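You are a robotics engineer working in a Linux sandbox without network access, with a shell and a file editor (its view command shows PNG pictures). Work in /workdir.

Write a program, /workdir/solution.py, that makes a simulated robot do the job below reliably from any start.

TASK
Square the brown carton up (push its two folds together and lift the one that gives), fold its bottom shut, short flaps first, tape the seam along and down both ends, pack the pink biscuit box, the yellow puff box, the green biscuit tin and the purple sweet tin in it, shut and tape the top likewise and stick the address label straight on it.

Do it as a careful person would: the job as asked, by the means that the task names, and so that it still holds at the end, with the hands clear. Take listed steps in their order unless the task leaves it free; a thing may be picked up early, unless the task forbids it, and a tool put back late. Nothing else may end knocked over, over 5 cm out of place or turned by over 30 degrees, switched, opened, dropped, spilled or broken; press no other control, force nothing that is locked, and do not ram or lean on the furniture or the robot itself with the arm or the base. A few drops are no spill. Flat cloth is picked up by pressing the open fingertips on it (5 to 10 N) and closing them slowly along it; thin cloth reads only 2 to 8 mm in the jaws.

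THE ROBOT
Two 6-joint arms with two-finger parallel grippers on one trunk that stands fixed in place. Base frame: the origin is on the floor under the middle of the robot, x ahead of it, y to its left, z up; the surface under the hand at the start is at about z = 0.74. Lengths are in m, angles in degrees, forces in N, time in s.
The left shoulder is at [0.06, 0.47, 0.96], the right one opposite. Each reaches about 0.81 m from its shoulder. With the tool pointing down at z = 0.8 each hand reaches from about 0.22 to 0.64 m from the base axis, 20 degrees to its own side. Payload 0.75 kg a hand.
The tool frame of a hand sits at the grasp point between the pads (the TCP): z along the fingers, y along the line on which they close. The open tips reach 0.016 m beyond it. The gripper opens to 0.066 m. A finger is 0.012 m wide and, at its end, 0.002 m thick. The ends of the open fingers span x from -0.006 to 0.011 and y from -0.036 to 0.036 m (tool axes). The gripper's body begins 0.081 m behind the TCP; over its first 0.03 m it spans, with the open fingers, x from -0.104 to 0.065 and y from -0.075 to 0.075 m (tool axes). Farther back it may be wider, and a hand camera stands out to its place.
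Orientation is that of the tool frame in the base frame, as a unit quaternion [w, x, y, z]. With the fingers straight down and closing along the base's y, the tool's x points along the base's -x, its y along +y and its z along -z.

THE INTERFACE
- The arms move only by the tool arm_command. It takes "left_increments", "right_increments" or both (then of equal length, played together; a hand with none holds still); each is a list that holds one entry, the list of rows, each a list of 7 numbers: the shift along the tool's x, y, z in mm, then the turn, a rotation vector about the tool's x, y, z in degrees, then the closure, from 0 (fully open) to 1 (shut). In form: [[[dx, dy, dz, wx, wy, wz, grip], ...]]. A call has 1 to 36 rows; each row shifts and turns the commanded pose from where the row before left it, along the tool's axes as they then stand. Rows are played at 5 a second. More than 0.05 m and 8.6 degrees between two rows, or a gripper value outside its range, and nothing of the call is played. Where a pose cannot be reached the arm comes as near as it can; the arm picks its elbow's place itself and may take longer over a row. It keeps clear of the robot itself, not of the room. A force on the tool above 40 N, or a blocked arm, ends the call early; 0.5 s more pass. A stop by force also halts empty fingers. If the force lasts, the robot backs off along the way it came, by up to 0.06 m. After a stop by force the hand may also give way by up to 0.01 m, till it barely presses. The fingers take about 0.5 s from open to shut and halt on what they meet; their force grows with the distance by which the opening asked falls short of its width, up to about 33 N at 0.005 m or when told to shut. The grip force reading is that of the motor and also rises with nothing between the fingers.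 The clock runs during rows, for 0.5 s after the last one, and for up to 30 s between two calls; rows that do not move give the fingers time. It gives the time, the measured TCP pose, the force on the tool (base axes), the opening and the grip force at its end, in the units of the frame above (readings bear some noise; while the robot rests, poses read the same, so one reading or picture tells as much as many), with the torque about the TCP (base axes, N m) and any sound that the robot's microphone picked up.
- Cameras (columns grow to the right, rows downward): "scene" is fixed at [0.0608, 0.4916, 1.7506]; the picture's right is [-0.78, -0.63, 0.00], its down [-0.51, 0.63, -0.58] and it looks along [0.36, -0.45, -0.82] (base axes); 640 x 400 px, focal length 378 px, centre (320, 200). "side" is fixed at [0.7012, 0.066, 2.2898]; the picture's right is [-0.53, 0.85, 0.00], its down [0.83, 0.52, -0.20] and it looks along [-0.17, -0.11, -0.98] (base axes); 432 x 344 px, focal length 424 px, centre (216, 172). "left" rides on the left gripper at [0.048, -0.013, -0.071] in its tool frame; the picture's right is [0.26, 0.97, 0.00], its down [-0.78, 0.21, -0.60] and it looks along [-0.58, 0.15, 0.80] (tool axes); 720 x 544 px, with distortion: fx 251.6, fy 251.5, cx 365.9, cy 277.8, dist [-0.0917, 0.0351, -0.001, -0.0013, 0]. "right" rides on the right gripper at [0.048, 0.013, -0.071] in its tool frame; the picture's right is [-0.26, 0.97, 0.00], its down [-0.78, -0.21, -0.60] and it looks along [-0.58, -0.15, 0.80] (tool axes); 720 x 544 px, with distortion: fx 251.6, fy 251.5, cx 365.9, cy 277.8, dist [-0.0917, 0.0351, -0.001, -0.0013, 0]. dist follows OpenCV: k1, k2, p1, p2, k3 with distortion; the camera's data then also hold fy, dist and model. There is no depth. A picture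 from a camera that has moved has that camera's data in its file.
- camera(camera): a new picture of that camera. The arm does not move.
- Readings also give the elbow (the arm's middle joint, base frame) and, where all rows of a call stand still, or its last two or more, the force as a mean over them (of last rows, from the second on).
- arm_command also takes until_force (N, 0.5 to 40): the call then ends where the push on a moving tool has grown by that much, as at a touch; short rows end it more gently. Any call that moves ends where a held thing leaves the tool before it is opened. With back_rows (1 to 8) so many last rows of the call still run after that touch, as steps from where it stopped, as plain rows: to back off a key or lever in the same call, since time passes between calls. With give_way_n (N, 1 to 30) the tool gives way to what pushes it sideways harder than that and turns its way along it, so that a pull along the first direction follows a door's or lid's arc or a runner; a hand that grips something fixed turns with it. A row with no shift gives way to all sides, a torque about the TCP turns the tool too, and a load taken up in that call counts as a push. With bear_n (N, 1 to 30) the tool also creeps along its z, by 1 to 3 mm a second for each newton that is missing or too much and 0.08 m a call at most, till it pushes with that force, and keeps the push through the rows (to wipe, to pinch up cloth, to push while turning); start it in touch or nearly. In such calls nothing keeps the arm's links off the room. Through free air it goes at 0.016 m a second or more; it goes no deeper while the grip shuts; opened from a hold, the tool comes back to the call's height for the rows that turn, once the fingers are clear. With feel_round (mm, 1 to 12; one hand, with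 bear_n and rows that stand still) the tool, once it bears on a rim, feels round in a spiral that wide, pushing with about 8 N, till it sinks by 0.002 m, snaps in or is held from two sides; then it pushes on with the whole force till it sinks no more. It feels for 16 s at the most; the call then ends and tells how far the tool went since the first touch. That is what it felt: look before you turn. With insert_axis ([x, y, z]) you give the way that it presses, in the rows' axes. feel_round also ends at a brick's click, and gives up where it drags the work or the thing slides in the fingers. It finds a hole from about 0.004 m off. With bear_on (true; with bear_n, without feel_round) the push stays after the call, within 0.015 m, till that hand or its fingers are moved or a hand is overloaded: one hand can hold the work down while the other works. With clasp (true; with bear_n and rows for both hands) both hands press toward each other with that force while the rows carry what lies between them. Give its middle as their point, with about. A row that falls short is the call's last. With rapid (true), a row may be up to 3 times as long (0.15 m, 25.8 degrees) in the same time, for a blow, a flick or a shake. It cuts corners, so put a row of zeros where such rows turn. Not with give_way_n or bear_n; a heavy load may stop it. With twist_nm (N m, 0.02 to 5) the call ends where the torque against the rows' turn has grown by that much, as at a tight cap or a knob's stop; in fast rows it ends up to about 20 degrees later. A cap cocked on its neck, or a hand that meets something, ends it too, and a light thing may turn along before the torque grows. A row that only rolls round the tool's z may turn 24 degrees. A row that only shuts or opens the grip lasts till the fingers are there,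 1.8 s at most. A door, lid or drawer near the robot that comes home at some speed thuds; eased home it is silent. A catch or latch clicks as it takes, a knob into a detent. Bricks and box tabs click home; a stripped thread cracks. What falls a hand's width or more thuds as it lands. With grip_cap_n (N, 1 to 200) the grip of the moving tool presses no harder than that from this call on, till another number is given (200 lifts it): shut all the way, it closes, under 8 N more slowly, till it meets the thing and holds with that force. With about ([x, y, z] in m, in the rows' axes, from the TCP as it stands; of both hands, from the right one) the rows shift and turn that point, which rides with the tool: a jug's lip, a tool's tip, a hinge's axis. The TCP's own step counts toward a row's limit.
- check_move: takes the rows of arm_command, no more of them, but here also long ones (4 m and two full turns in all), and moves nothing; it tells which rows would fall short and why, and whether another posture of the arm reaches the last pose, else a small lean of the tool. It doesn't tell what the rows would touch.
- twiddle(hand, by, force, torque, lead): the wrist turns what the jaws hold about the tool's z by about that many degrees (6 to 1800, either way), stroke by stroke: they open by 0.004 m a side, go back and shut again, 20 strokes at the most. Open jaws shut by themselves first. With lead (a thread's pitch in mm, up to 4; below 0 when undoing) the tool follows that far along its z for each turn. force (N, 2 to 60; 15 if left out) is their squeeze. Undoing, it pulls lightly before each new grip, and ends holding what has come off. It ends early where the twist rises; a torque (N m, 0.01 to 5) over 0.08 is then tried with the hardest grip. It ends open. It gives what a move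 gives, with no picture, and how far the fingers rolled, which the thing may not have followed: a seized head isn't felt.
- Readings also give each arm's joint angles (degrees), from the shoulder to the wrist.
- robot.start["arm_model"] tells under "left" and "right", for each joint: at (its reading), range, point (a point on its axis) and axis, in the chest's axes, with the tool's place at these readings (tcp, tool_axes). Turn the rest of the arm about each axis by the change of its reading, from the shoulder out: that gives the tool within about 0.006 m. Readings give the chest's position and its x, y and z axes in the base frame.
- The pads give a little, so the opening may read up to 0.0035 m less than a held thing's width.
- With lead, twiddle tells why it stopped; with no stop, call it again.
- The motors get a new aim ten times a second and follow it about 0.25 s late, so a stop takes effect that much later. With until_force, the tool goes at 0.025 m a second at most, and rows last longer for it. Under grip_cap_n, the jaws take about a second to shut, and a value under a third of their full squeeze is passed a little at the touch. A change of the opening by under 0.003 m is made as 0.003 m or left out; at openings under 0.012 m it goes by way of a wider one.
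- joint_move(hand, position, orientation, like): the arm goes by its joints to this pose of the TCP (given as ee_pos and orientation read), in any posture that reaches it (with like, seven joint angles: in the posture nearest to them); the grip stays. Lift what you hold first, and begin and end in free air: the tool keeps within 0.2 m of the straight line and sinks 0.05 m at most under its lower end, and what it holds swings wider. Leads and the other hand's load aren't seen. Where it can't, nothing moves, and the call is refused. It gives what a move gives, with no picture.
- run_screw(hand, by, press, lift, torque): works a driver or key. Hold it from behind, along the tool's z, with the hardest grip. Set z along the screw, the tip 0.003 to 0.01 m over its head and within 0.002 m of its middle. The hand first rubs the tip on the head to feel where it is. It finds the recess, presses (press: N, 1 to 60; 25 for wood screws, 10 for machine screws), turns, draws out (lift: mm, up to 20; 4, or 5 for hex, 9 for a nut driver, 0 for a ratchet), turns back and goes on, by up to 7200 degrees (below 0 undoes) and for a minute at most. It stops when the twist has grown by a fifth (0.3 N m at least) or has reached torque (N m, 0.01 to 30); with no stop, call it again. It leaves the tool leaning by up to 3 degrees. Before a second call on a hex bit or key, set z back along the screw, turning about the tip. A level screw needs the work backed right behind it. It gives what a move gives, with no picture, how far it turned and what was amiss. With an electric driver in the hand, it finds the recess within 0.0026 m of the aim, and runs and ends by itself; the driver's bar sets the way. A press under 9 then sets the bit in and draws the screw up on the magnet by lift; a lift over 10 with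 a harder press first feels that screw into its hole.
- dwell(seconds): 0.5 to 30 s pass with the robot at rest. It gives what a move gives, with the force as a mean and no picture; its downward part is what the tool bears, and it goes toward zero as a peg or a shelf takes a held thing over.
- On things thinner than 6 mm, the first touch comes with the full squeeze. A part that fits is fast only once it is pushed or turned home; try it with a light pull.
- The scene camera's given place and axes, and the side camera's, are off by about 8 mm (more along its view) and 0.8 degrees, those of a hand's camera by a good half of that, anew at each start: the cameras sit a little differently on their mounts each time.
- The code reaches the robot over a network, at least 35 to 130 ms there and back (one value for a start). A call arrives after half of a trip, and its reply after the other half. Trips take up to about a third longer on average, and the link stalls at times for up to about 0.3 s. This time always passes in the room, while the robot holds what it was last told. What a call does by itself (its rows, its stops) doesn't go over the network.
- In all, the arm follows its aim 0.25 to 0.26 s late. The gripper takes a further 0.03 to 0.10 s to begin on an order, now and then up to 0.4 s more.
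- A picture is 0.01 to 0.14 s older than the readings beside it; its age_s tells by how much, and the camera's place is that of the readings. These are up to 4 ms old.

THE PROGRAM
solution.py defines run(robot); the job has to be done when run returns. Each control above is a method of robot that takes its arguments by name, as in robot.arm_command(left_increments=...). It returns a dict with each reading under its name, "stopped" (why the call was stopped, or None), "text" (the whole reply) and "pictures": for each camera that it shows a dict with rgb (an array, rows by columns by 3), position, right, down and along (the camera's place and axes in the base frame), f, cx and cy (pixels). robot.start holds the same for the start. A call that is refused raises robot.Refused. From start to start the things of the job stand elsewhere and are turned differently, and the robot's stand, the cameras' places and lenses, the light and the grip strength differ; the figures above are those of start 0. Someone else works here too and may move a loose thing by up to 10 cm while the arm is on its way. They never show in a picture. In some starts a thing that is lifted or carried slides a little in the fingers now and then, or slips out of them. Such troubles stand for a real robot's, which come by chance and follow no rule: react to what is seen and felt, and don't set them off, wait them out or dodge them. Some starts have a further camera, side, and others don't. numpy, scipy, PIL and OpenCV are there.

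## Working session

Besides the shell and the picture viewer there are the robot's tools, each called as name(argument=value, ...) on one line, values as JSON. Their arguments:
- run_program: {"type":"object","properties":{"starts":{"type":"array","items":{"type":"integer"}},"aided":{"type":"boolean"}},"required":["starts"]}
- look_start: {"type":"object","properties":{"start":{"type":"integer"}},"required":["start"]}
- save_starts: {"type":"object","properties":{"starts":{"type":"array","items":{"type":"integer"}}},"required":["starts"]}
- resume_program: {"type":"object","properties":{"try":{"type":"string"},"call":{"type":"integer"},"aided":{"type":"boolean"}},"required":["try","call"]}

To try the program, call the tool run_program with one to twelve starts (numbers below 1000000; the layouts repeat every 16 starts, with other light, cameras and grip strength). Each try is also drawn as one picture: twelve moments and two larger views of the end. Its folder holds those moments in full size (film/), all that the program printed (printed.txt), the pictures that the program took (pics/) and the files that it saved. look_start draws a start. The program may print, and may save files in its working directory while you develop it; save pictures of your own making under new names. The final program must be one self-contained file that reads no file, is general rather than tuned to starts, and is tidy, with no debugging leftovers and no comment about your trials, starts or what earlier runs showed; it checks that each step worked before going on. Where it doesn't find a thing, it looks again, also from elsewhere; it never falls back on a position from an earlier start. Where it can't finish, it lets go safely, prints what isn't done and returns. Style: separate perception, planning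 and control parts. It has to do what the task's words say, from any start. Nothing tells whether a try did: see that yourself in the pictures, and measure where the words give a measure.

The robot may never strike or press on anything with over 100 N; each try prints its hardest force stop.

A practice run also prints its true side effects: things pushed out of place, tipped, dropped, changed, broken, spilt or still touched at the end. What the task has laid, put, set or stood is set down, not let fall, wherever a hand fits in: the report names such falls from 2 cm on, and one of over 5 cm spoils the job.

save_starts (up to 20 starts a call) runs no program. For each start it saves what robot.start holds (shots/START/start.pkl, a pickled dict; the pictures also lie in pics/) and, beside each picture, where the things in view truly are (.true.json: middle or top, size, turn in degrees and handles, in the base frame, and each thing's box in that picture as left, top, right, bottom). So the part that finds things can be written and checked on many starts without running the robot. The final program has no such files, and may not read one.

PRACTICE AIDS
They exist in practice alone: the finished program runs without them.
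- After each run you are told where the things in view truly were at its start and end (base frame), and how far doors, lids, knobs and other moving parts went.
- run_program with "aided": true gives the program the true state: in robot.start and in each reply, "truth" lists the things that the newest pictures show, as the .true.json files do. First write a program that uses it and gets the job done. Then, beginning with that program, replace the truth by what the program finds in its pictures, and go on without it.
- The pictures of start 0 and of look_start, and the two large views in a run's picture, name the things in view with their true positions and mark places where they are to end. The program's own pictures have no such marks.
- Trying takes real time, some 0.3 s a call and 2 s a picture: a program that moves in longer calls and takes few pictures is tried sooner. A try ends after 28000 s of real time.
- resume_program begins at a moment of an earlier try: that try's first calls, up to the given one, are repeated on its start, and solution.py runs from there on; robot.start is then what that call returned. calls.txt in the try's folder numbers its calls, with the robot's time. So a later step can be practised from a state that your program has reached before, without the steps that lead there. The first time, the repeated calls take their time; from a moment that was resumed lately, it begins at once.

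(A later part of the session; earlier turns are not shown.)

```bash
cd /workdir/dev; cat b_vision.py
```

```text
# ======================================================================
# Perception
# ======================================================================

BOXES, TINS = ("pink biscuit box", "yellow puff box"), ("green biscuit tin", "purple sweet tin")
GOODS, GUN, LABEL = BOXES + TINS, "tape gun", "address label"
CARD, FLAP, HALF_LENGTH, HALF_WIDTH, HALF_HEIGHT, SHORT_DROP = 0.0035, 0.075, 0.11, 0.075, 0.048, 0.004
BOX_SIZE, TIN_SIZE, BOARD = (0.09, 0.052, 0.036), (0.056, 0.056, 0.037), 0.008
LABEL_SIZE, FEEDER_TOP = (0.114, 0.076, 0.0004), TABLE + 0.075
GUN_LYING, GUN_OVERTURNED = (pose((TABLE + 0.029) * Z, rot_x(roll)) for roll in (0, 180))
GUN_ON_EDGE = [pose((TABLE + height) * Z, rot_x(roll) @ rot_z(pitch))
               for height, roll, pitch in ((0.046, 90, 7), (0.05, -90, -22), (0.087, -90, 51))]
GUN_LEANING = [pose((TABLE + 0.055) * Z, rot_x(roll)) for roll in (35, -35, 145, -145)]
TABLE_TINT = np.array([-0.22, -0.2])      # log(red / green) and log(blue / green) in white light
FLAT = 88.0                               # shear of the flat carton
WORK_AREA = np.array([(0.1, -0.7), (0.85, 0.7)])
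CALIBRATION_SPREAD = (0.7, 1, 1, 2.5, 2.5, 2.5, 3, 3, 5, 0.4, 0.4, 0.4)     # joints (degrees), mount (mm, degrees)
CORNERS = np.array([(x, y, z) for x in (-1, 1) for y in (-1, 1) for z in (-1, 1)], float)
RING = np.array([(cosd(a), sind(a), z) for z in (-1, 1) for a in range(0, 360, 15)])


def ramp(value, width):
    return np.clip(value / width, -1, 1)


class View:
    """A hand camera's picture, freed of distortion, with the joint readings that place it."""

    def __init__(self, picture, arm, in_the_way=()):
        self.arm, self.read, self.in_the_way = arm, arm.read.copy(), in_the_way
        self.focal = np.array([picture["f"], picture["fy"]])
        self.centre = np.array([picture["cx"], picture["cy"]])
        lens = np.c_[np.r_[np.diag(self.focal), [[0, 0]]], np.r_[self.centre, 1]]
        rgb = cv2.undistort(np.ascontiguousarray(picture["rgb"]), lens, np.asarray(picture["dist"], float))
        rgb = cv2.GaussianBlur(rgb.astype(np.float32), (0, 0), 0.8) + 6
        self.light = rgb.mean(axis=2)
        self.raw_tint = np.log(rgb[..., ::2] / rgb[..., 1:2])

    @property
    def pose(self):
        return forward(self.arm.hand, self.read + self.arm.offsets) @ self.arm.mount

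    @property
    def tint(self):
        unclipped = np.clip((258 - self.light[..., None]) / 25, 0, 1)
        return np.moveaxis(self.raw_tint - unclipped * self.arm.cast.astype(np.float32), 2, 0)

    @property
    def hidden(self):
        ahead = [solid[at(inv(self.pose), solid)[:, 2] > 0.04] for solid in self.in_the_way]
        hulls = [cv2.convexHull(np.float32(self.project(solid)))[:, 0] for solid in ahead if len(solid)]
        return (paint(hulls, self.light.shape) > 0) | self.arm.blind

    @property
    def lit(self):
        return np.clip((self.light - 24) / 22, 0, 1) * ~self.hidden

    def project(self, points, camera=None):
        camera = self.pose if camera is None else camera
        local = (points - camera[:3, 3]) @ camera[:3, :3]
        return self.centre + self.focal * local[..., :2] / np.maximum(local[..., 2:], 0.02)

    def at_height(self, pixel, z):
        ray = self.pose[:3, :3] @ np.r_[(pixel - self.centre) / self.focal, 1]
        return self.pose[:3, 3] + ray * (z - self.pose[2, 3]) / min(ray[2], -0.05)


def sample(image, pixels):
    return map_coordinates(image, [pixels[..., 1], pixels[..., 0]], order=1)


def learn_camera(arm, views):
    """A camera's colour cast from the table's green, and the part of its picture that the fingers hide."""
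    tints = np.vstack([view.raw_tint[::6, ::6][view.light[::6, ::6] > 80] for view in views])
    table = TABLE_TINT
    for width in (0.2, 0.15, 0.1, 0.07, 0.07):
        table = np.median(tints[np.linalg.norm(tints - table, axis=1) < width], axis=0)
    arm.cast = table - TABLE_TINT
    dark = np.uint8(np.percentile([view.light for view in views], 65, axis=0) < 50)
    arm.blind = cv2.dilate(cv2.morphologyEx(dark, cv2.MORPH_OPEN, np.ones((5, 5))), np.ones((9, 9))) > 0


# Colour evidence: +1 on the thing, -1 on its surroundings, 0 where the picture doesn't tell.

def brown(view):
    red, blue = view.tint
    return ramp(np.minimum(red + 0.01, -0.1 - blue), 0.12) * view.lit


def pink(view):
    red, blue = view.tint
    return ramp(np.minimum(red - 0.02, np.minimum(blue + 0.08 + 0.35 * red, 0.9 * red + 0.05 - blue)), 0.08) * view.lit


def yellow(view):
    red, blue = view.tint
    return ramp(np.minimum(np.minimum(red + 0.1, -0.06 - blue), 3 * (0.02 - 0.3 * blue - red)), 0.1) * view.lit


def purple(view):
    red, blue = view.tint
    return ramp(np.minimum(red - 0.03, blue - 0.2), 0.12) * view.lit


def deep_green(view):
    red, blue = view.tint
    return ramp(np.minimum(-0.5 - red, 0.1 - blue), 0.12) * view.lit


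def sky_blue(view):
    red, blue = view.tint
    return ramp(np.minimum(blue - 0.1, -0.2 - red), 0.12) * view.lit


def blue_or_orange(view):
    """Grey tells nothing here: it may be the tape gun's side plate."""
    red, blue = view.tint
    orange = ramp(np.minimum(red + 0.03, -0.08 - blue), 0.12) * view.lit
    return np.maximum(sky_blue(view), orange) * np.clip((np.hypot(red, blue) - 0.1) / 0.06, 0, 1)


def white(view):
    red, blue = view.tint
    bright = view.light / np.percentile(view.light, 99.5) - 0.68
    return ramp(np.minimum(bright, np.minimum(red + 0.14, blue + 0.22)), 0.08) * ~view.hidden


def glare(view):
    red, blue = view.tint
    bright = view.light / np.percentile(view.light, 99.5) - 0.8
    return ramp(np.minimum(bright, np.minimum(0.12 - np.abs(red - 0.03), 0.2 - np.abs(blue))), 0.06) * ~view.hidden


def block(T, size, centre=(0, 0, 0)):
    return at(T, CORNERS * size / 2 + centre)


def drum(T, size, centre=(0, 0, 0)):
    return at(T, RING * size / 2 + centre)


# Shapes, as convex solids. The goods and the label have their frame in the middle of their top.

def size_of(name):
    return BOX_SIZE if name in BOXES else TIN_SIZE


def box_shape(T):
    return [block(T, BOX_SIZE, (0, 0, -BOX_SIZE[2] / 2))]


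def tin_shape(T):
    """The lid, and the whole tin."""
    return [drum(T, (*TIN_SIZE[:2], height), (0, 0, -height / 2)) for height in (0.01, TIN_SIZE[2])]


def label_shape(T):
    return [block(T, LABEL_SIZE)]


def gun_shape(T):
    """The handle and the roll; the nose, the tape to it and the side plate count only once the gun has fallen."""
    solids = [block(T, (0.149, 0.0215, 0.026), (-0.079, -0.0175, 0)),
              drum(T, (0.11, 0.11, 0.047), (0.035, 0.01, 0.002))]
    if not lies_properly(T):
        plate = ((-0.041, 0.022), (-0.041, -0.031), (0.133, -0.052), (0.138, -0.043), (0.064, 0.022))
        solids += [block(T, (0.025, 0.025, 0.05), (0.137, -0.048, 0)),
                   block(T @ pose((0.109, -0.011, 0.002), rot_z(-43)), (0.07, 0.002, 0.047)),
                   at(T, np.array([(x, y, z) for x, y in plate for z in (-0.029, -0.026)]))]
    return solids


def lies_properly(T):
    return T[2, 2] >= 0.98


def is_leaning(T):
    return 0.5 <= abs(T[2, 2]) < 0.98


def is_on_edge(T):
    return abs(T[2, 2]) < 0.5


class Carton:
    """The carton's place, its shear, and the angles of its upper flaps: near, far, left and right."""

    def __init__(self, stance, x, y, yaw, shear, flaps=(0, 0, 0, 0)):
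        self.stance, self.x, self.y, self.yaw, self.shear = stance, x, y, yaw, shear
        self.flaps = np.array(flaps, float)

    @staticmethod
    def lying_on(base, shear):
        x, y, _ = at(base, -HALF_WIDTH * sind(shear) * Y)
        return Carton("lying", x, y, heading(base[:3, 0]), shear)

    @staticmethod
    def standing(stance, place, flaps):
        return Carton(stance, *place[:2, 3], heading(place[:3, 0]), 0.0, flaps)

    def with_flaps(self, *flaps):
        return self.like(np.r_[self.numbers[:4], flaps])

    @property
    def numbers(self):
        return np.r_[self.x, self.y, self.yaw, self.shear, self.flaps]

    def like(self, numbers):
        return Carton(self.stance, *numbers[:4], numbers[4:8])

    @property
    def middle(self):
        """Frame in the middle of the walls: y along the long ones, z toward the upper opening."""
        if self.stance == "lying":
            return pose((self.x, self.y, TABLE + CARD + HALF_WIDTH * cosd(self.shear)), rot_z(self.yaw) @ rot_y(-90))
        legs = FLAP + 0.001 if self.stance == "bottom up" else 0.0025
        return flat_pose(self.x, self.y, self.yaw, TABLE + legs + HALF_HEIGHT)

    @property
    def base(self):
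        """Frame on the table, in the middle of the wall that the carton lies on."""
        return flat_pose(self.x, self.y, self.yaw) @ pose(HALF_WIDTH * sind(self.shear) * Y)

    @property
    def rim(self):
        """Frame in the middle of the upper opening, level with the hinges of the long flaps."""
        return self.middle @ pose(HALF_HEIGHT * Z)

    def solids(self):
        across = np.array([cosd(self.shear), -sind(self.shear), 0])
        outward = np.array([-X, X, np.cross(Z, across), np.cross(across, Z)])
        along = np.array([Y, Y, across, across])
        centres = np.array([-HALF_WIDTH * across, HALF_WIDTH * across, HALF_LENGTH * Y, -HALF_LENGTH * Y])
        centres = centres + outward * CARD / 2
        length = np.repeat([HALF_LENGTH, HALF_WIDTH], 2)[:, None]
        height = np.repeat([HALF_HEIGHT, HALF_HEIGHT - SHORT_DROP], 2)[:, None]
        panels = [(centres, along * length, outward * CARD / 2, height * Z)]
        for end, angles in ((1, self.flaps[:, None]), (-1, np.full((4, 1), 90.0 * (self.stance == "upright")))):
            way, face = end * cosd(angles) * Z - sind(angles) * outward, end * sind(angles) * Z + cosd(angles) * outward
            panels.append((centres + end * height * Z + way * FLAP / 2, along * (length - 0.003), face * CARD / 2,
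                           way * FLAP / 2))
        centre, *halves = (np.vstack(part) for part in zip(*panels))
        return list(at(self.middle, centre[:, None] + CORNERS @ np.stack(halves, axis=1)))


def paint(hulls, shape, scale=1.0):
    mask = np.zeros(shape, np.uint8)
    for hull in hulls:
        cv2.fillConvexPoly(mask, np.int32(np.clip(hull * scale, -2000, 2000) * 16), 1, shift=4)
    return mask


def hulls_of(view, solids, camera=None):
    """The picture's pixels of all corners, and for each solid the numbers of the corners on its outline."""
    pixels = view.project(np.vstack(solids), camera)
    starts = np.cumsum([0] + [len(solid) for solid in solids])
    return pixels, [a + cv2.convexHull(np.float32(pixels[a:b]), returnPoints=False)[:, 0]
                    for a, b in zip(starts, starts[1:])]


class Outline:
    """Points along a model's outline in a view, each matched with the nearest edge of the evidence."""

    def __init__(self, view, evidence, solids, camera, reach):
        pixels, hulls = hulls_of(view, solids, camera)
        first, second = np.concatenate(hulls), np.concatenate([np.roll(hull, -1) for hull in hulls])
        side = pixels[second] - pixels[first]
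        length = np.linalg.norm(side, axis=1)
        counts = np.where(length > 3, np.minimum(np.ceil(length / 6), 80), 0).astype(int)
        edge = np.repeat(np.arange(len(first)), counts)
        share = np.concatenate([(np.arange(n) + 0.5) / max(n, 1) for n in counts])[:, None]
        point = pixels[first[edge]] + share * side[edge]
        normal = side[edge, ::-1] * (1, -1) / length[edge, None]
        inside = np.all((point > 8) & (point < np.array(evidence.shape[::-1]) - 8), axis=1)
        free = inside & (sample(paint([pixels[h] for h in hulls], evidence.shape), point + 2 * normal) == 0)
        edge, share, point, normal = edge[free], share[free], point[free], normal[free]

        steps = np.arange(-reach - 4, reach + 5)
        profile = sample(evidence, point[:, None] + steps[:, None] * normal[:, None])
        count = 2 * reach + 2
        window = [profile[:, k:k + count] for k in range(8)]
        crossing = (window[3] > 0) & (window[4] <= 0) & (sum(window[:3]) > 1.0) & (sum(window[5:]) < -1.0)
        offset = steps[3:3 + count] + window[3] / np.maximum(window[3] - window[4], 1e-6)
        nearest = np.where(crossing, np.abs(offset), np.inf).argmin(axis=1)[:, None]
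        found, offset = (np.take_along_axis(a, nearest, 1)[:, 0] for a in (crossing, offset))
        self.agree = int(np.sum(found & (np.abs(offset) < 2.5)))
        self.clash = int(np.sum(~(found & (np.abs(offset) < 2.5))
                                & ((profile[:, reach] < -0.6) | (profile[:, reach + 8] > 0.6))))
        self.first, self.second = first[edge[found]], second[edge[found]]
        self.share, self.normal = share[found], normal[found]
        self.target = point[found] + offset[found, None] * self.normal

    def misses(self, pixels):
        point = pixels[self.first] * (1 - self.share) + pixels[self.second] * self.share
        return np.sum((point - self.target) * self.normal, axis=1)


def fit_outline(views, evidence, shape, start, spread, cameras=None, reaches=(24, 14, 8, 4, 3)):
    """The numbers that lay a shape's outline on the edges seen, and how many points agree and clash."""
    start, spread = np.asarray(start, float), np.asarray(spread, float)
    free = np.flatnonzero(spread)
    fixed_cameras = [view.pose for view in views]
    cameras = cameras or (lambda numbers: fixed_cameras)

    def numbers_of(steps):
        return start + np.bincount(free, steps * spread[free], len(start))

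    def outlines_of(numbers, reach):
        return [Outline(view, image, shape(numbers), camera, reach)
                for view, image, camera in zip(views, evidence, cameras(numbers))]

    def misses(steps):
        numbers = numbers_of(steps)
        corners = np.vstack(shape(numbers))
        return np.concatenate([outline.misses(view.project(corners, camera))
                               for outline, view, camera in zip(outlines, views, cameras(numbers))])

    steps = np.zeros(len(free))
    for reach in reaches:
        outlines, noise = outlines_of(numbers_of(steps), reach), max(1.0, reach / 5)
        for _ in range(3):
            miss = misses(steps)
            slope = np.array([misses(steps + 0.01 * e) - miss for e in np.eye(len(free))]) / 0.01
            weighted = slope / (noise ** 2 + miss ** 2) / 8
            steps = steps - np.linalg.solve(weighted @ slope.T + np.eye(len(free)), weighted @ miss + steps)
    outlines = outlines_of(numbers_of(steps), 4)
    return numbers_of(steps), sum(o.agree for o in outlines), sum(o.clash for o in outlines)


def best_overlap(views, evidence, shape, candidates, steps):
    """The best of some candidates by how much of the evidence they cover, improved by a pattern search."""
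    small = [cv2.resize(image, None, fx=0.25, fy=0.25, interpolation=cv2.INTER_AREA) for image in evidence]
    cameras = [view.pose for view in views]

    def overlap(numbers):
        solids, total = shape(numbers), 0.0
        for view, image, camera in zip(views, small, cameras):
            pixels, hulls = hulls_of(view, solids, camera)
            total += float(np.vdot(image, paint([pixels[h] - 1.5 for h in hulls], image.shape, 0.25)))
        return total

    score, best = max(((overlap(c), np.asarray(c, float)) for c in candidates), key=lambda pair: pair[0])
    for scale in (1.0, 0.5, 0.25):
        for _ in range(12):
            before = score
            for step in (sign * scale * row for row in np.diag(steps) if row.any() for sign in (1, -1)):
                trial = overlap(best + step)
                if trial > score:
                    score, best = trial, best + step
            if score == before:
                break
    return best


def blobs(view, evidence, z, count=3):
    """Where the largest patches of evidence lie on the table, if they are at a height z."""
    mask = cv2.morphologyEx(np.uint8(evidence > 0.3), cv2.MORPH_OPEN, np.ones((3, 3)))
    _, _, stats, centres = cv2.connectedComponentsWithStats(cv2.morphologyEx(mask, cv2.MORPH_CLOSE, np.ones((7, 7))))
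    places = [view.at_height(centres[k], z)[:2] for k in 1 + np.argsort(-stats[1:, 4]) if stats[k, 4] > 60]
    return [p for p in places if np.all((p > WORK_AREA[0]) & (p < WORK_AREA[1]))][:count]


def fits_well(agree, clash, least=40):
    return agree >= least and clash <= 0.35 * agree


def calibrate(views):
    """Find both arms' joint offsets and camera mounts from views of the flat carton, and return that carton."""
    arms = list(dict.fromkeys(view.arm for view in views))
    for arm in arms:
        learn_camera(arm, [view for view in views if view.arm is arm])
    evidence = [brown(view) for view in views]
    flat = Carton("lying", 0, 0, 0, FLAT)

    def shape(numbers):
        return flat.like(numbers).solids()

    def cameras(numbers):
        errors = dict(zip(arms, numbers[8:].reshape(-1, 12)))
        mounts = {arm: camera_mount(arm.hand) @ small_pose(errors[arm][6:]) for arm in arms}
        return [forward(v.arm.hand, v.read + errors[v.arm][:6]) @ mounts[v.arm] for v in views]

    places = [p for view, image in zip(views, evidence) for p in blobs(view, image, TABLE, 1)]
    if not places:
        return None
    candidates = [(*np.median(places, axis=0), yaw, *flat.numbers[3:]) for yaw in range(-90, 90, 15)]
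    rough = best_overlap(views, evidence, shape, candidates, (0.02, 0.02, 6, 0, 0, 0, 0, 0))
    spread = np.r_[0.04, 0.04, 8, np.zeros(5), np.tile(CALIBRATION_SPREAD, len(arms))]
    numbers, agree, clash = fit_outline(views, evidence, shape, np.r_[rough, np.zeros(12 * len(arms))], spread, cameras,
                                        reaches=(50, 36, 24, 14, 8, 6, 4, 3))
    if not fits_well(agree, 2 * clash, 30 * len(views)):
        return None
    for arm, errors in zip(arms, numbers[8:].reshape(-1, 12)):
        arm.offsets, arm.mount = errors[:6], camera_mount(arm.hand) @ small_pose(errors[6:])
    return flat.like(numbers)


def find_carton(views, guesses, spread):
    """The carton as the first guess, or one that fits the views clearly better, adjusted within a spread; or None."""
    evidence, found = [brown(view) for view in views], []
    for guess in guesses:
        def shape(numbers):
            return guess.like(numbers).solids()

        shifts = [np.r_[x, y, np.zeros(6)] for x in (0, -0.06, 0.06) for y in (0, -0.06, 0.06)]
        steps = np.r_[0.016, 0.016, 6, spread[0] / 2, np.zeros(4)]
        rough = best_overlap(views, evidence, shape, guess.numbers + np.array(shifts), steps)
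        for start in (guess.numbers, rough):
            numbers, agree, clash = fit_outline(views, evidence, shape, start, np.r_[0.03, 0.03, 10, spread])
            found.append((agree - clash + 25 * (guess is guesses[0]), agree, clash, guess.like(numbers)))
    _, agree, clash, carton = max(found, key=lambda entry: entry[0])
    return carton if fits_well(agree, clash, 50 * len(views)) else None


def find_shape(view, colours, shape_at, rests, period, expected=None, telltale=None, leanings=()):
    """The frame of a thing, or None.

    The first of the colours is its own; the others may show on it too.
    Its rests are its frames at no shift and turn, the likeliest first; in the others it may rock a little.
    Its leanings are such frames from which it may be far off in height and tilt, as it lies propped on something.
    A telltale is a colour that only the first of its solids has.
    """
    own, *others = (colour(view) for colour in colours)
    evidence = np.max([own, *others], axis=0)
    marks = np.maximum(telltale(view), 0) if telltale else np.zeros_like(own)
    turns, found = range(-period // 2, period // 2, 15), []
    for rank, rest in enumerate([*rests, *leanings]):
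        solids, propped = shape_at(rest), rank >= len(rests)

        def moved(x, y, yaw, up=0, roll=0, pitch=0):
            return flat_pose(x, y, yaw, up) @ about(rest[:3, 3], rot_vec((roll, pitch, 0)))

        def shape(numbers):
            motion = moved(*numbers)
            return [at(motion, solid) for solid in solids]

        places = blobs(view, own, rest[2, 3], 4) + blobs(view, marks, rest[2, 3])
        guesses = [[(*(place - (rot_z(yaw) @ part.mean(axis=0))[:2]), yaw, 0, 0, 0) for yaw in turns]
                   for place in places for part in solids[:2]]
        starts = [best_overlap([view], [evidence + 4 * marks], shape, turned, (0.012, 0.012, 8, 0, 0, 0))
                  for turned in guesses]
        if expected is not None:
            starts.append((*expected[:2, 3], heading(expected[:3, 0]), 0, 0, 0))
        spread = np.array((0.02, 0.02, 8, 0.02, 16, 16) if propped else (0.01, 0.01, 8, 0.005, 4, 4) if rank else
                          (0.01, 0.01, 8, 0, 0, 0))
        for start in starts:
            numbers, agree, clash = fit_outline([view], [evidence], shape, start, spread, reaches=(20, 12, 8, 4, 3))
            shares = [share_of(view, image, part) for image, part in zip([marks, own][not telltale:], shape(numbers))]
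            frame = moved(*numbers[:2], wrap(numbers[2], period), *numbers[3:] * propped) @ rest
            possible = np.all(np.abs(numbers[3:]) <= 3.3 * spread[3:]) and is_leaning(frame) == propped
            if possible and fits_well(agree, clash, 40 if propped else 25) and min(shares) > 0.15:
                found.append((agree - 2 * clash - 8 * np.sqrt(rank), frame))
        if any(score > 60 for score, _ in found):
            break
    return max(found, key=lambda entry: entry[0])[1] if found else None


def in_sight(view, solid):
    pixels, hulls = hulls_of(view, [solid])
    return (paint([pixels[hulls[0]]], view.light.shape) > 0) & ~view.hidden


def share_of(view, evidence, solid):
    """How much of what is in sight of a solid shows the evidence."""
    inside = in_sight(view, solid)
    return np.sum(evidence[inside] > 0.3) / (inside.sum() + 100)


def from_above(view, image, frame, half, step):
    """An image of a view as it lies on the plane of a frame; x grows with the rows and y with the columns."""
    axes = [np.arange(-h, h + step / 2, step) for h in half]
    grid = np.stack([*np.meshgrid(*axes, indexing="ij"), np.zeros([len(axis) for axis in axes])], axis=-1)
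    pixels = np.float32(view.project(at(frame, grid)))
    return cv2.remap(np.float32(image), pixels[..., 0], pixels[..., 1], cv2.INTER_LINEAR)


def find_tin(view, is_purple, height):
    """The frame of the purple or the green tin, found by the golden rim of its lid, or None."""
    red, blue = view.tint
    middle = pose(view.at_height(view.centre * (1, 0.6), height))
    gold, lid = (from_above(view, image * view.lit, middle, (0.25, 0.25), 0.001) for image in (red - blue, blue))
    ridge = np.clip(cv2.morphologyEx(gold, cv2.MORPH_TOPHAT, np.ones((7, 7))) / 0.25, 0, 1)
    radius = np.hypot(*np.mgrid[-36:37, -36:37])
    masks = abs(radius - 26.5) < 1.2, abs(radius - 33) < 2, radius < 20
    rim, around, inside = (np.float32(mask / mask.sum()) for mask in masks)
    score = cv2.filter2D(ridge, -1, rim - around) * ((cv2.filter2D(lid, -1, inside) > 0) == is_purple)
    best = np.unravel_index(score.argmax(), score.shape)
    return shifted(middle, np.r_[np.array(best) / 1000 - 0.25, 0]) if score[best] > 0.42 else None


def find_goods(view, name, floors, expected=None):
    """The frame of a box or tin that stands on one of some floors, or else lies on its side on the last; or None."""
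    (_, width, height), colour = size_of(name), (pink, yellow, deep_green, purple)[GOODS.index(name)]
    standing = [pose((floor + height) * Z) for floor in floors]
    lying = pose((0, -height / 2, floors[-1] + width / 2), rot_x(90))
    if name in BOXES:
        tinged = (colour, glare, brown if colour is pink else colour)   # the table's green light browns pink sides
        searches = [*(partial(find_shape, view, (colour, glare), box_shape, [T], 180, expected) for T in standing),
                    partial(find_shape, view, tinged, box_shape, [standing[-1], lying], 180, expected)]
    else:
        searches = [*(partial(find_tin, view, colour is purple, T[2, 3]) for T in standing),
                    partial(find_shape, view, (colour, glare, yellow), tin_shape, [lying], 360, None, yellow)]
    return next((place for place in (search() for search in searches) if place is not None), None)


def on_its_floor(view, name, place):
    """The frame of a box or tin, moved along the line of sight onto the order board if its blue surrounds the foot."""
    solid = (box_shape if name in BOXES else tin_shape)(place)[-1]
    middle, (red, blue) = solid.mean(axis=0), view.tint
    foot = (solid - middle) * (1.25, 1.25, 0) + (*middle[:2], TABLE + BOARD)
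    ground = (in_sight(view, foot) & ~in_sight(view, solid)) * (red < -0.12) * view.lit
    floor = TABLE + BOARD * (np.sum(ground[blue < -0.05]) < 2 * np.sum(ground[blue > 0.05]) + 20)
    return pose(view.at_height(view.project(place[:3, 3]), place[2, 3] - solid[:, 2].min() + floor), place[:3, :3])


def find_thing(view, name, expected=None):
    if name in GOODS:
        place = find_goods(view, name, (TABLE + BOARD, TABLE), expected)
        return None if place is None else on_its_floor(view, name, place)
    if name == GUN:
        rests = (GUN_LYING, GUN_OVERTURNED, *GUN_ON_EDGE)
        return find_shape(view, [blue_or_orange], gun_shape, rests, 360, expected, sky_blue, GUN_LEANING)
    return find_shape(view, [white], label_shape, [pose(FEEDER_TOP * Z)], 180, expected)


def find_hanging_label(view, expected):
    """The frame of the label where the fingers hold it, with x toward its free end; or None."""
    def shape(numbers):
        return label_shape(expected @ small_pose(numbers) @ pose(0.045 * X))

    numbers, agree, clash = fit_outline([view], [white(view)], shape, np.zeros(6), (4, 4, 4, 6, 20, 6),
                                        reaches=(40, 24, 14, 8, 4, 3))
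    return expected @ small_pose(numbers) if fits_well(agree, clash, 30) else None


def tape_cover(view, face, half):
    """For each 2 mm along a strip on a face: 1 if tape lies on it, 0 if it is bare, and nan if it can't be told."""
    red, blue = view.tint
    gold, lit, light = (from_above(view, image, face, (0.06, half), 0.002)
                        for image in (red - blue, view.lit, view.light))
    card = np.r_[0:10, 51:61]
    strip = slice(27, 34)
    clear = (lit[strip].min(axis=0) > 0.5) & (light[strip].max(axis=0) < 235) & (lit[card].mean(axis=0) > 0.3)
    richer = gold[strip].min(axis=0) - np.sum(gold[card] * lit[card], axis=0) / (lit[card].sum(axis=0) + 1e-6)
    faces_camera = unit(at(inv(face), view.pose[:3, 3]))[2] > 0.2
    return np.where(clear & faces_camera, richer > 0.12, np.nan)
```

```bash
cd /workdir/dev; cat b_zplan.py
```

```text
# ======================================================================
# Planning: free routes
# ======================================================================

PARK = np.array([20, 0, 100, 0, 80, 20.0])
LOW_THINGS = FEEDER_TOP
CLEARANCE = 0.025
HAND_OUTLINE = np.array([(x, side * y, z) for side in (1, -1) for x, y, z in (
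    (0.003, 0.012, 0.017), (0.003, 0.036, 0.017), (0.02, 0.05, -0.035), (-0.015, 0.05, -0.035),         # fingers
    (0.026, 0.06, -0.06), (-0.022, 0.06, -0.06),
    (0.033, 0.075, -0.081), (-0.033, 0.075, -0.081), (0.033, 0.075, -0.103), (-0.033, 0.075, -0.103),   # rail
    (0.065, 0.02, -0.07), (-0.06, 0.02, -0.085), (-0.115, 0.02, -0.089), (-0.115, 0.02, -0.15),         # camera, stalk
    (0.035, 0.035, -0.2), (-0.035, 0.035, -0.2))])                                                      # wrist


class Obstacle:
    """The box, or the upright drum, round some points that are given in a frame."""

    def __init__(self, frame, points, is_drum=False):
        self.into, self.is_drum = inv(frame), is_drum
        low, high = np.min(points, axis=0), np.max(points, axis=0)
        self.centre, self.half = (low + high) / 2, (high - low) / 2

    def distance(self, points):
        local = np.abs(at(self.into, points) - self.centre)
        if self.is_drum:
            local[..., 0], local[..., 1] = np.hypot(local[..., 0], local[..., 1]), 0
        beyond = local - self.half
        return np.min(np.linalg.norm(np.maximum(beyond, 0), axis=-1) + np.minimum(beyond.max(axis=-1), 0), axis=-1)


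PLATFORM = Obstacle(np.eye(4), [(-0.3, -0.8, 0), (0.19, 0.8, 0.845)])       # that the arms stand on
BRINK = Obstacle(np.eye(4), [(0, -0.9, 0), (0.9, -0.55, TABLE + 0.06)])     # the table's right edge


def posture_for(hand, poses, present, offsets):
    """Joint angles for the first pose from which the others can be passed with room to spare."""
    def merit(start):
        q, room = start, room_in_joints(start, offsets)
        for A, B in zip(poses, poses[1:]):
            for t in np.linspace(0.125, 1, 8):
                if room > 0:
                    q, before = inverse(hand, blend(A, B, t), q), q
                    jump = 0 if q is None else np.abs(q - before).max()
                    room = min(room, room_in_joints(q, offsets), 75 - jump)
        return min(room, 10) - np.abs(start - present).sum() / 200, room

    best = max(postures(hand, poses[0]), key=merit, default=None)
    if best is None or merit(best)[1] <= 0:
        raise Trouble(f"the {hand} hand cannot work from {np.round(poses[0][:3, 3], 3)}")
    return best


def outline_along(hand, outline, route, count=8):
    joints = np.vstack([route[:1]] + [np.linspace(a, b, count + 1)[1:] for a, b in zip(route, route[1:])])
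    return np.array([at(forward(hand, q), outline) for q in joints])


def find_route(hand, outline, start, end, obstacles):
    """Joint waypoints to an end that keep clear of the low things, the trunk and the obstacles."""
    def intrusion(route):
        points = outline_along(hand, outline, route, 24 // (len(route) - 1))
        wrist = points[:, np.flatnonzero(HAND_OUTLINE[:, 2] == -HAND_LENGTH)].mean(axis=1)
        gaps = np.array([points[..., 2].min(axis=1) - LOW_THINGS, np.maximum(wrist[:, 0] - 0.17, wrist[:, 2] - 0.93),
                         points[..., 0].min(axis=1) - 0.08] + [o.distance(points) for o in (PLATFORM, *obstacles)])
        way = np.r_[0, np.cumsum(np.linalg.norm(np.diff(points[:, 0], axis=0), axis=1))]
        near_ends = np.minimum(gaps[:, :1] + 0.1 * way, gaps[:, -1:] + 0.1 * (way[-1] - way)) - 0.004
        return np.sum(np.maximum(np.minimum(CLEARANCE, near_ends) - gaps, 0))

    def cost(vias):
        route = np.vstack([start, vias, end])
        inside = intrusion(route) + sum(max(0, 5 - room_in_joints(q), 15 - abs(q[4])) for q in vias)
        return inside + 1e-4 * np.abs(np.diff(route, axis=0)).max(axis=1).sum(), inside

    if intrusion(np.array([start, end])) == 0:
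        return [end]
    chance = np.random.default_rng(0)
    vias = np.linspace(start, end, 4)[1:3]
    least = cost(vias)
    for attempt in range(900):
        spread = np.array([10, 14, 14, 20, 20, 25]) * chance.choice([0.3, 1, 2])
        trial = vias + chance.normal(size=(chance.choice([1, 2]), 6)) * spread * (chance.random((2, 6)) < 0.5)
        if cost(trial) < least:
            vias, least = trial, cost(trial)
        if least[1] == 0 and attempt > 120:
            break
    if least[1] > 0.02:
        raise Trouble(f"the {hand} hand finds no free way")
    return [*vias, end]


def pass_freely(routes):
    """Whether the hands stay apart however they move along their routes."""
    left, right = (outline_along(hand, HAND_OUTLINE, np.array(routes[hand])).reshape(-1, 3) for hand in SIDE)
    return np.linalg.norm(left[:, None] - right, axis=2).min() > 0.06


# ======================================================================
# Planning: hand poses for the work
# ======================================================================

END_WALL = HALF_LENGTH + CARD
STOP_OPENING = 0.005
ROLLER_RADIUS, OPENING_PER_TWIST = 0.011, 0.0003
ROLLER = pose((0.140, -0.051, -0.003), np.c_[(-cosd(55), -sind(55), 0), (0, 0, 1), (cosd(145), sind(145), 0)])
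GUN_GRASP = pose((-0.040, -0.018, 0.001), tool(0, 0, 180))
GUN_DROOP = pose((-0.001, 0, 0), rot_z(-1.3))       # makes up for how the gun hangs in the fingers along a seam
GUN_NOSE, GUN_HUB = np.array((0.14, -0.051, -0.029)), np.array((0.035, 0.01, 0.002))
GUN_LOAD = (0.42, at(inv(GUN_GRASP), (0.02, 0, 0)))
GUN_OUTLINE = np.vstack([block(inv(GUN_GRASP), (0.03, 0.03, 0.056), ROLLER[:3, 3]),
                         *(solid[::3] for solid in gun_shape(inv(GUN_GRASP)))])
LABEL_OUTLINE = block(np.eye(4), (0.09, 0.035, 0.105), (0.0025, 0, 0.068))
LABEL_LANE = -0.028


def touch(point, R, contact=(0, 0, 0.017)):
    """The tool pose that has a point of the hand at a point."""
    return pose(np.asarray(point, float) - R @ contact, R)


def aim_tool(z, x):
    y = unit(np.cross(z, x))
    return np.c_[np.cross(y, unit(z)), y, unit(z)]


def raised(T, height):
    return shifted(T, height * Z)


def within_reach(hand, T, reach=0.578, pivot=TIP):
    """The pose leant toward the shoulder as far as the arm needs, about the fingertips or a point behind them."""
    tip = at(T, (0, 0, pivot))
    axis = unit(np.cross(-T[:3, 2], shoulder(hand) - tip))
    for lean in np.arange(0, 60, 0.5):
        leant = about(tip, rot_vec(axis * lean)) @ T
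        if np.linalg.norm(at(leant, (0, 0, -HAND_LENGTH)) - shoulder(hand)) < reach:
            break
    return leant


def viewpoint(hand, target, azimuth, tilt, distance):
    """A pose from which the hand's camera sees a target past the fingers, leant further where the reach asks it."""
    R, eye = tool(azimuth, tilt), camera_mount(hand)[:3, 3]
    T = pose(np.asarray(target) - R @ (eye + distance * unit((-0.17, 0, 1))), R)
    axis = unit(np.cross(-T[:3, 2], shoulder(hand) - target))
    for lean in range(0, 60, 2):
        leant = about(target, rot_vec(axis * lean)) @ T
        if np.linalg.norm(at(leant, (0, 0, -HAND_LENGTH)) - shoulder(hand)) < 0.57:
            break
    return leant


# In the frame Carton.base, while the carton lies on a long wall:

def on_flat_carton(hand):
    return touch((-0.03, 0.14 * SIDE[hand] - HALF_WIDTH, 0.009), tool(0, 0), FINGERTIP)


def at_low_fold(tilt, up):
    """The left fingertips, one on the table and one just above it, as a stop for the fold that stays down."""
    edge = (0.0025, -STOP_OPENING / 2 - 0.002, 0.017)
    return touch((0, END_WALL, (STOP_OPENING + 0.004) * sind(tilt) + up), tool(-90, tilt, -90), edge)


PLANTED, SKIMMING, LEANING = at_low_fold(23, 0), at_low_fold(23, 0.002), at_low_fold(38, 0.003)


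def rising_fold(angle):
    """Where the right fold is once the short walls have risen by an angle."""
    return np.array([0, -HALF_LENGTH - 2 * HALF_WIDTH * cosd(angle), CARD + 2 * HALF_WIDTH * sind(angle)])


def in_rising_fold(angle, opening=0.02):
    """The inner right fingertip between the layers of that fold; the outer one, on the table, gives it its height."""
    return touch(rising_fold(angle), tool(90, 20, 90), (0.0025, opening / 2 + 0.002, 0.017))


def round_rising_fold(angle, up=0.0, opening=0.055, tilt=25):
    """The right hand with one finger beside that fold and one over it."""
    fold = rising_fold(angle)
    between = np.array([0, cosd(tilt), sind(tilt)])
    face = np.array([0, -sind(angle), -cosd(angle)]) if angle > 90 - tilt else -between
    height = fold[2] + CARD + up - opening / 2 * between[2]
    middle = np.linalg.solve(np.array([X, Z, face]), (0, height, CARD + (fold + opening / 2 * between) @ face))
    return touch(middle, tool(90, tilt, 90), FINGERTIP)


# In the frame Carton.rim:

def pinching_short_flap(hand, shear):
    s = SIDE[hand]
    R = rot_y(-90).T @ tool(0, 58)
    return pose((0, s * HALF_LENGTH, 0), rot_z(-shear / 2)) @ pose((0.005, s * 0.002, 0.0315), R)


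def on_flap(angle, radius, off=CARD):
    """How far inward and how far up from its hinge a point on a flap's outer face lies."""
    return radius * sind(angle) - off * cosd(angle), radius * cosd(angle) + off * sind(angle)


def over_short_wall(hand, inward, up):
    """Fingers open along the seam, the inner one at a place counted from the short flap's hinge."""
    s, R = SIDE[hand], tool(0, 15)
    inner = (0.0025, -s * (FULL_OPENING / 2 + 0.001), 0.017)
    return touch((0.022, s * (HALF_LENGTH - inward), up - SHORT_DROP), R, inner)


def on_long_flap(hand, angle, radius=0.052, off=CARD):
    """Shut fingertips on the outer face of a long flap; the left hand has the far one."""
    s = SIDE[hand]
    inward, up = on_flap(angle, radius, off)
    return touch((s * (HALF_WIDTH - inward), 0.002 * s, up), rot_y(12 * s) @ tool(-90 * s, 32, 90 - 90 * s))


def inside_long_flap(hand, angle, radius=0.055):
    """Shut fingertips on the inner face of a long flap that leans outward; the right hand has the far one."""
    s = SIDE[hand]
    inward, up = on_flap(-angle, radius, -0.003)
    return touch((-s * (HALF_WIDTH - inward), 0.002 * s, up), rot_y(-10 * (hand == "right")) @ tool(-90 * s, 35, 0))


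def astride_seam(up):
    return touch((0, 0.045, up), tool(-90, 42), (0.008, 0, 0.017))


def beside_seam(up):
    return touch((0.058, 0.055, up), aim_tool((-0.55, -0.35, -0.76), -X))


def with_roller(along, up, pitch, lean=0):
    """The hand's pose for a place of the gun's roller over the seam; a lean about the seam raises the wrist."""
    return pose((0, along, up), rot_y(lean) @ rot_z(90) @ rot_y(pitch)) @ inv(ROLLER) @ GUN_GRASP


def on_end_wall(hand, height, rise, roll, swing=0.0, off=0.0):
    """Shut fingertips on an end wall, the hand rising from them at an angle and rolled about the wall's normal."""
    s = SIDE[hand]
    R = rot_z(swing) @ rot_x(s * rise) @ rot_y(roll) @ tool(-90 * s, 90)
    return touch((0, s * (END_WALL + off + 0.002), height), R, FINGERTIP)


def laying_label(along, up, turn=(0, 0, 0)):
    return touch((LABEL_LANE, along, up), rot_vec(turn) @ tool(90, 62, 90), FINGERTIP)


def on_label(along, up):
    return touch((LABEL_LANE, along, up), tool(-90, 35), (0.008, 0, 0.017))


# In the frames of the other things:

def pinching_label(along, up, tilt=55):
    return touch((along, 0, up), tool(0, tilt, 90), FINGERTIP)


def gripping_goods(name):
    return touch((0, 0, -0.016), tool(0, 12 * (name != TINS[1])), FINGERTIP)


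def place_in_carton(name):
    """Where a thing's top is to end, in the frame Carton.rim: boxes side by side, and a tin on each."""
    side = 1 if name in (BOXES[0], TINS[0]) else -1
    floor = 0.005 - 2 * HALF_HEIGHT
    if name in BOXES:
        return pose((side * 0.032, 0, floor + BOX_SIZE[2] + 0.006), rot_y(-11 * side) @ rot_z(-90))
    return pose((side * 0.032, 0, floor + BOX_SIZE[2] + TIN_SIZE[2] + 0.005), rot_x(-5))


def carrying(grasp, over_carton):
    """The left hand's way from a grasp toward the carton: low over the other goods, and up before the flaps."""
    before_flaps = blend(grasp, over_carton, max(0, 1 - 0.19 / np.linalg.norm((over_carton - grasp)[:2, 3])))
    before_flaps[2, 3] = over_carton[2, 3]
    return [within_reach("left", T) for T in (raised(grasp, 0.055), before_flaps)]


def gun_raising(lying):
    """Hand poses that stand the gun up while its nose stays on the table."""
    nose = at(lying, GUN_NOSE)
    upright = pose(nose, rot_z(heading(lying[:3, 0]) / 2 + 145) @ rot_y(-30)) @ inv(ROLLER)
    poses = []
    for t in np.linspace(0.1, 1, 13):
        R = blend(lying, upright, t)[:3, :3]
        poses.append(touch(nose + Z * 0.013 * np.sqrt(max(0, 1 - R[2, 2] ** 2)), R, GUN_NOSE) @ GUN_GRASP)
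    return poses


def gun_grasp(gun, offsets):
    """The grasp of the lying gun's handle, leant as little as the wrist allows, and a pose above it."""
    for lean in range(6, 14):
        grasp = gun @ pose(GUN_GRASP[:3, 3], rot_x(lean) @ GUN_GRASP[:3, :3])
        if any(room_in_joints(flipped, offsets) > 3 for flipped in postures("right", grasp)[1:]):
            break
    return grasp, gun @ pose(GUN_GRASP[:3, 3], rot_x(lean + 6) @ GUN_GRASP[:3, :3]) @ pose(-0.13 * Z)


def obstacles_among(things):
    here = np.eye(4)
    solids = {GUN: zip(gun_shape(here), (False, True)), LABEL: [([(-0.057, -0.06, -0.075), (0.086, 0.06, 0)], False)],
              **dict.fromkeys(BOXES, [(box_shape(here)[0], False)]),
              **dict.fromkeys(TINS, [(tin_shape(here)[1], True)])}
    return [Obstacle(place, *solid) for name, place in things.items() for solid in solids[name]]


def room_at(place, hand_poses, things):
    """How far half-shut hands, posed in a frame, keep from the things on the table."""
    outer_faces = (HAND_OUTLINE[:, 2] > -0.065) & (np.abs(HAND_OUTLINE[:, 1]) > 0.03)
    half_shut = HAND_OUTLINE - 0.022 * np.outer(outer_faces * np.sign(HAND_OUTLINE[:, 1]), Y)
    points = np.vstack([at(place @ T, half_shut) for T in hand_poses])
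    return min(obstacle.distance(points) for obstacle in obstacles_among(things))


def roomiest(places, hand_poses, things):
    """The first place at which the hands have room enough, or else the best."""
    return max(places, key=lambda place: min(0.016, room_at(place, hand_poses, things)))


# Ways of a thing that has fallen, each a list of its frames:

def grips_on(name, thing):
    """Hand poses in a thing's frame: across goods on their side; on the gun's handle, or on its roll while on edge."""
    if name in GOODS:
        down = -thing[2, :3]
        point = -size_of(name)[2] / 2 * Z - 0.008 * down
        return [touch(point, aim_tool(down, np.cross(down, z)), FINGERTIP) for z in (Z, -Z)]
    if is_on_edge(thing):
        downs = [unit(-np.sign(thing[2, 1]) * Y - plumb * thing[2, :3]) for plumb in (0.7, 0)]
        return [touch(GUN_HUB - 0.026 * down, aim_tool(down, x), FINGERTIP) for down in downs for x in (X, -X)]
    past_plate = 0 if lies_properly(thing) else 0.03
    return [pose(GUN_GRASP[:3, 3] - past_plate * X, tool(0, 180 * (thing[2, 2] < 0), roll)) for roll in (180, 0)]


def freest_first(name, ways, obstacles):
    """The ways, sorted by how well the thing and the hand on it keep clear of obstacles."""
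    start = ways[0][0]
    own = [at(inv(start), np.vstack(gun_shape(start))), GUN_NOSE * (1, 1, 0)] if name == GUN else box_shape(np.eye(4))
    outline = np.vstack([*own, *(at(grip, HAND_OUTLINE) for grip in grips_on(name, start))])

    def crowding(way):
        points = np.array([at(frame, outline) for frame in way])
        gaps = np.min([obstacle.distance(points) for obstacle in (PLATFORM, BRINK, *obstacles)], axis=0)
        return np.sum(np.maximum(0.015 - gaps, 0))

    return sorted(ways, key=crowding)


def gun_sliding(gun, end):
    """Ways along the table to an end, straight or bowed, turning early or late."""
    return [[shifted(pose(blend(gun, end, t)[:3, 3], blend(gun, end, t ** delay)[:3, :3]),
                     np.array((x, y, 0)) * sind(180 * t)) for t in np.linspace(0, 1, 13)]
            for x in (0, -0.04, 0.04) for y in (0, -0.04, 0.04) for delay in (1, 0.5, 2)]


def gun_dragging(gun, end, obstacles):
    """The gun's freest way to an end, and then ever shorter parts of it. If it leans, the grip takes half the lean."""
    gun = about(at(gun, GUN_GRASP[:3, 3]), rot_vec(32 * np.cross(gun[:3, 2], end[:3, 2]))) @ gun
    way = freest_first(GUN, gun_sliding(gun, end), obstacles)[0]
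    return [way[:count] for count in range(len(way), 2, -2)]


def gun_rolling(overturned):
    """The overturned gun's way up onto the rim of its roll."""
    rim = at(overturned, (0.035, 0.065, 0.027))
    return [[about(rim, rot_vec(overturned[:3, 0] * angle)) @ overturned for angle in np.linspace(0, 84, 8)]]


def gun_righting(gun, home, obstacles):
    """Ways that carry the gun, as it stands on edge, to a free place near home and lean it far toward its side."""
    ways, hub = [], at(gun, GUN_HUB)
    for yaw in sorted(range(-180, 180, 30), key=abs):
        for place in ((home[0, 3] + x, y, 0) for x in (0.02, -0.02) for y in (-0.41, -0.36, -0.46)):
            upright = pose(place, rot_z(yaw - heading(gun[:3, 0]))) @ pose(-hub * (1, 1, 0)) @ gun
            foot, axis = at(upright, GUN_HUB - 0.026 * Z) - 0.055 * Z, np.cross(upright[:3, 2], Z)
            ways.append([gun, *(raised(blend(gun, upright, t), 0.012) for t in np.linspace(0, 1, 7)),
                         *(raised(about(foot, rot_vec(axis * a)) @ upright, 0.006) for a in (20, 40, 55, 80, 90))])
    return [way[:-2] for way in freest_first(GUN, ways, obstacles)]


def goods_righting(name, thing, home, obstacles):
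    """Ways that carry a box or tin, as it lies on its side, to its home and lean it there toward its bottom."""
    ways, (_, width, height) = [], size_of(name)
    foot = at(inv(thing), at(thing, -height * Z) - width / 2 * Z)
    for yaw in sorted(range(-180, 180, 30), key=abs):
        turned = rot_z(yaw) @ thing[:3, :3]
        edge = home[:3, 3] + turned[:, 2] * width / 2 + (0.003 - height) * Z
        level, leant = (touch(edge, rot_vec(np.cross(turned[:, 2], Z) * a) @ turned, foot) for a in (0, 52))
        lifted = [blend(thing, level, t) for t in np.linspace(0, 1, 5)] + [blend(level, leant, 0.5), leant]
        ways.append([thing, *(raised(frame, 0.055) for frame in lifted), leant])
    return freest_first(name, ways, obstacles)


def leading(name, ways, arm):
    """The end of the first way that the hand can lead a thing along, and the hand's poses before and on that way."""
    for way in ways:
        for grip in grips_on(name, way[0]):
            poses = [within_reach(arm.hand, frame @ grip, pivot=0) for frame in way]
            before = [within_reach(arm.hand, raised(poses[0] @ pose(-0.055 * Z), up)) for up in (0.045, 0)]
            with suppress(Trouble):
                posture_for(arm.hand, before + poses, arm.aim, arm.offsets)
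                return way[-1], before, poses
    raise Trouble(f"the {name} lies out of reach")
```

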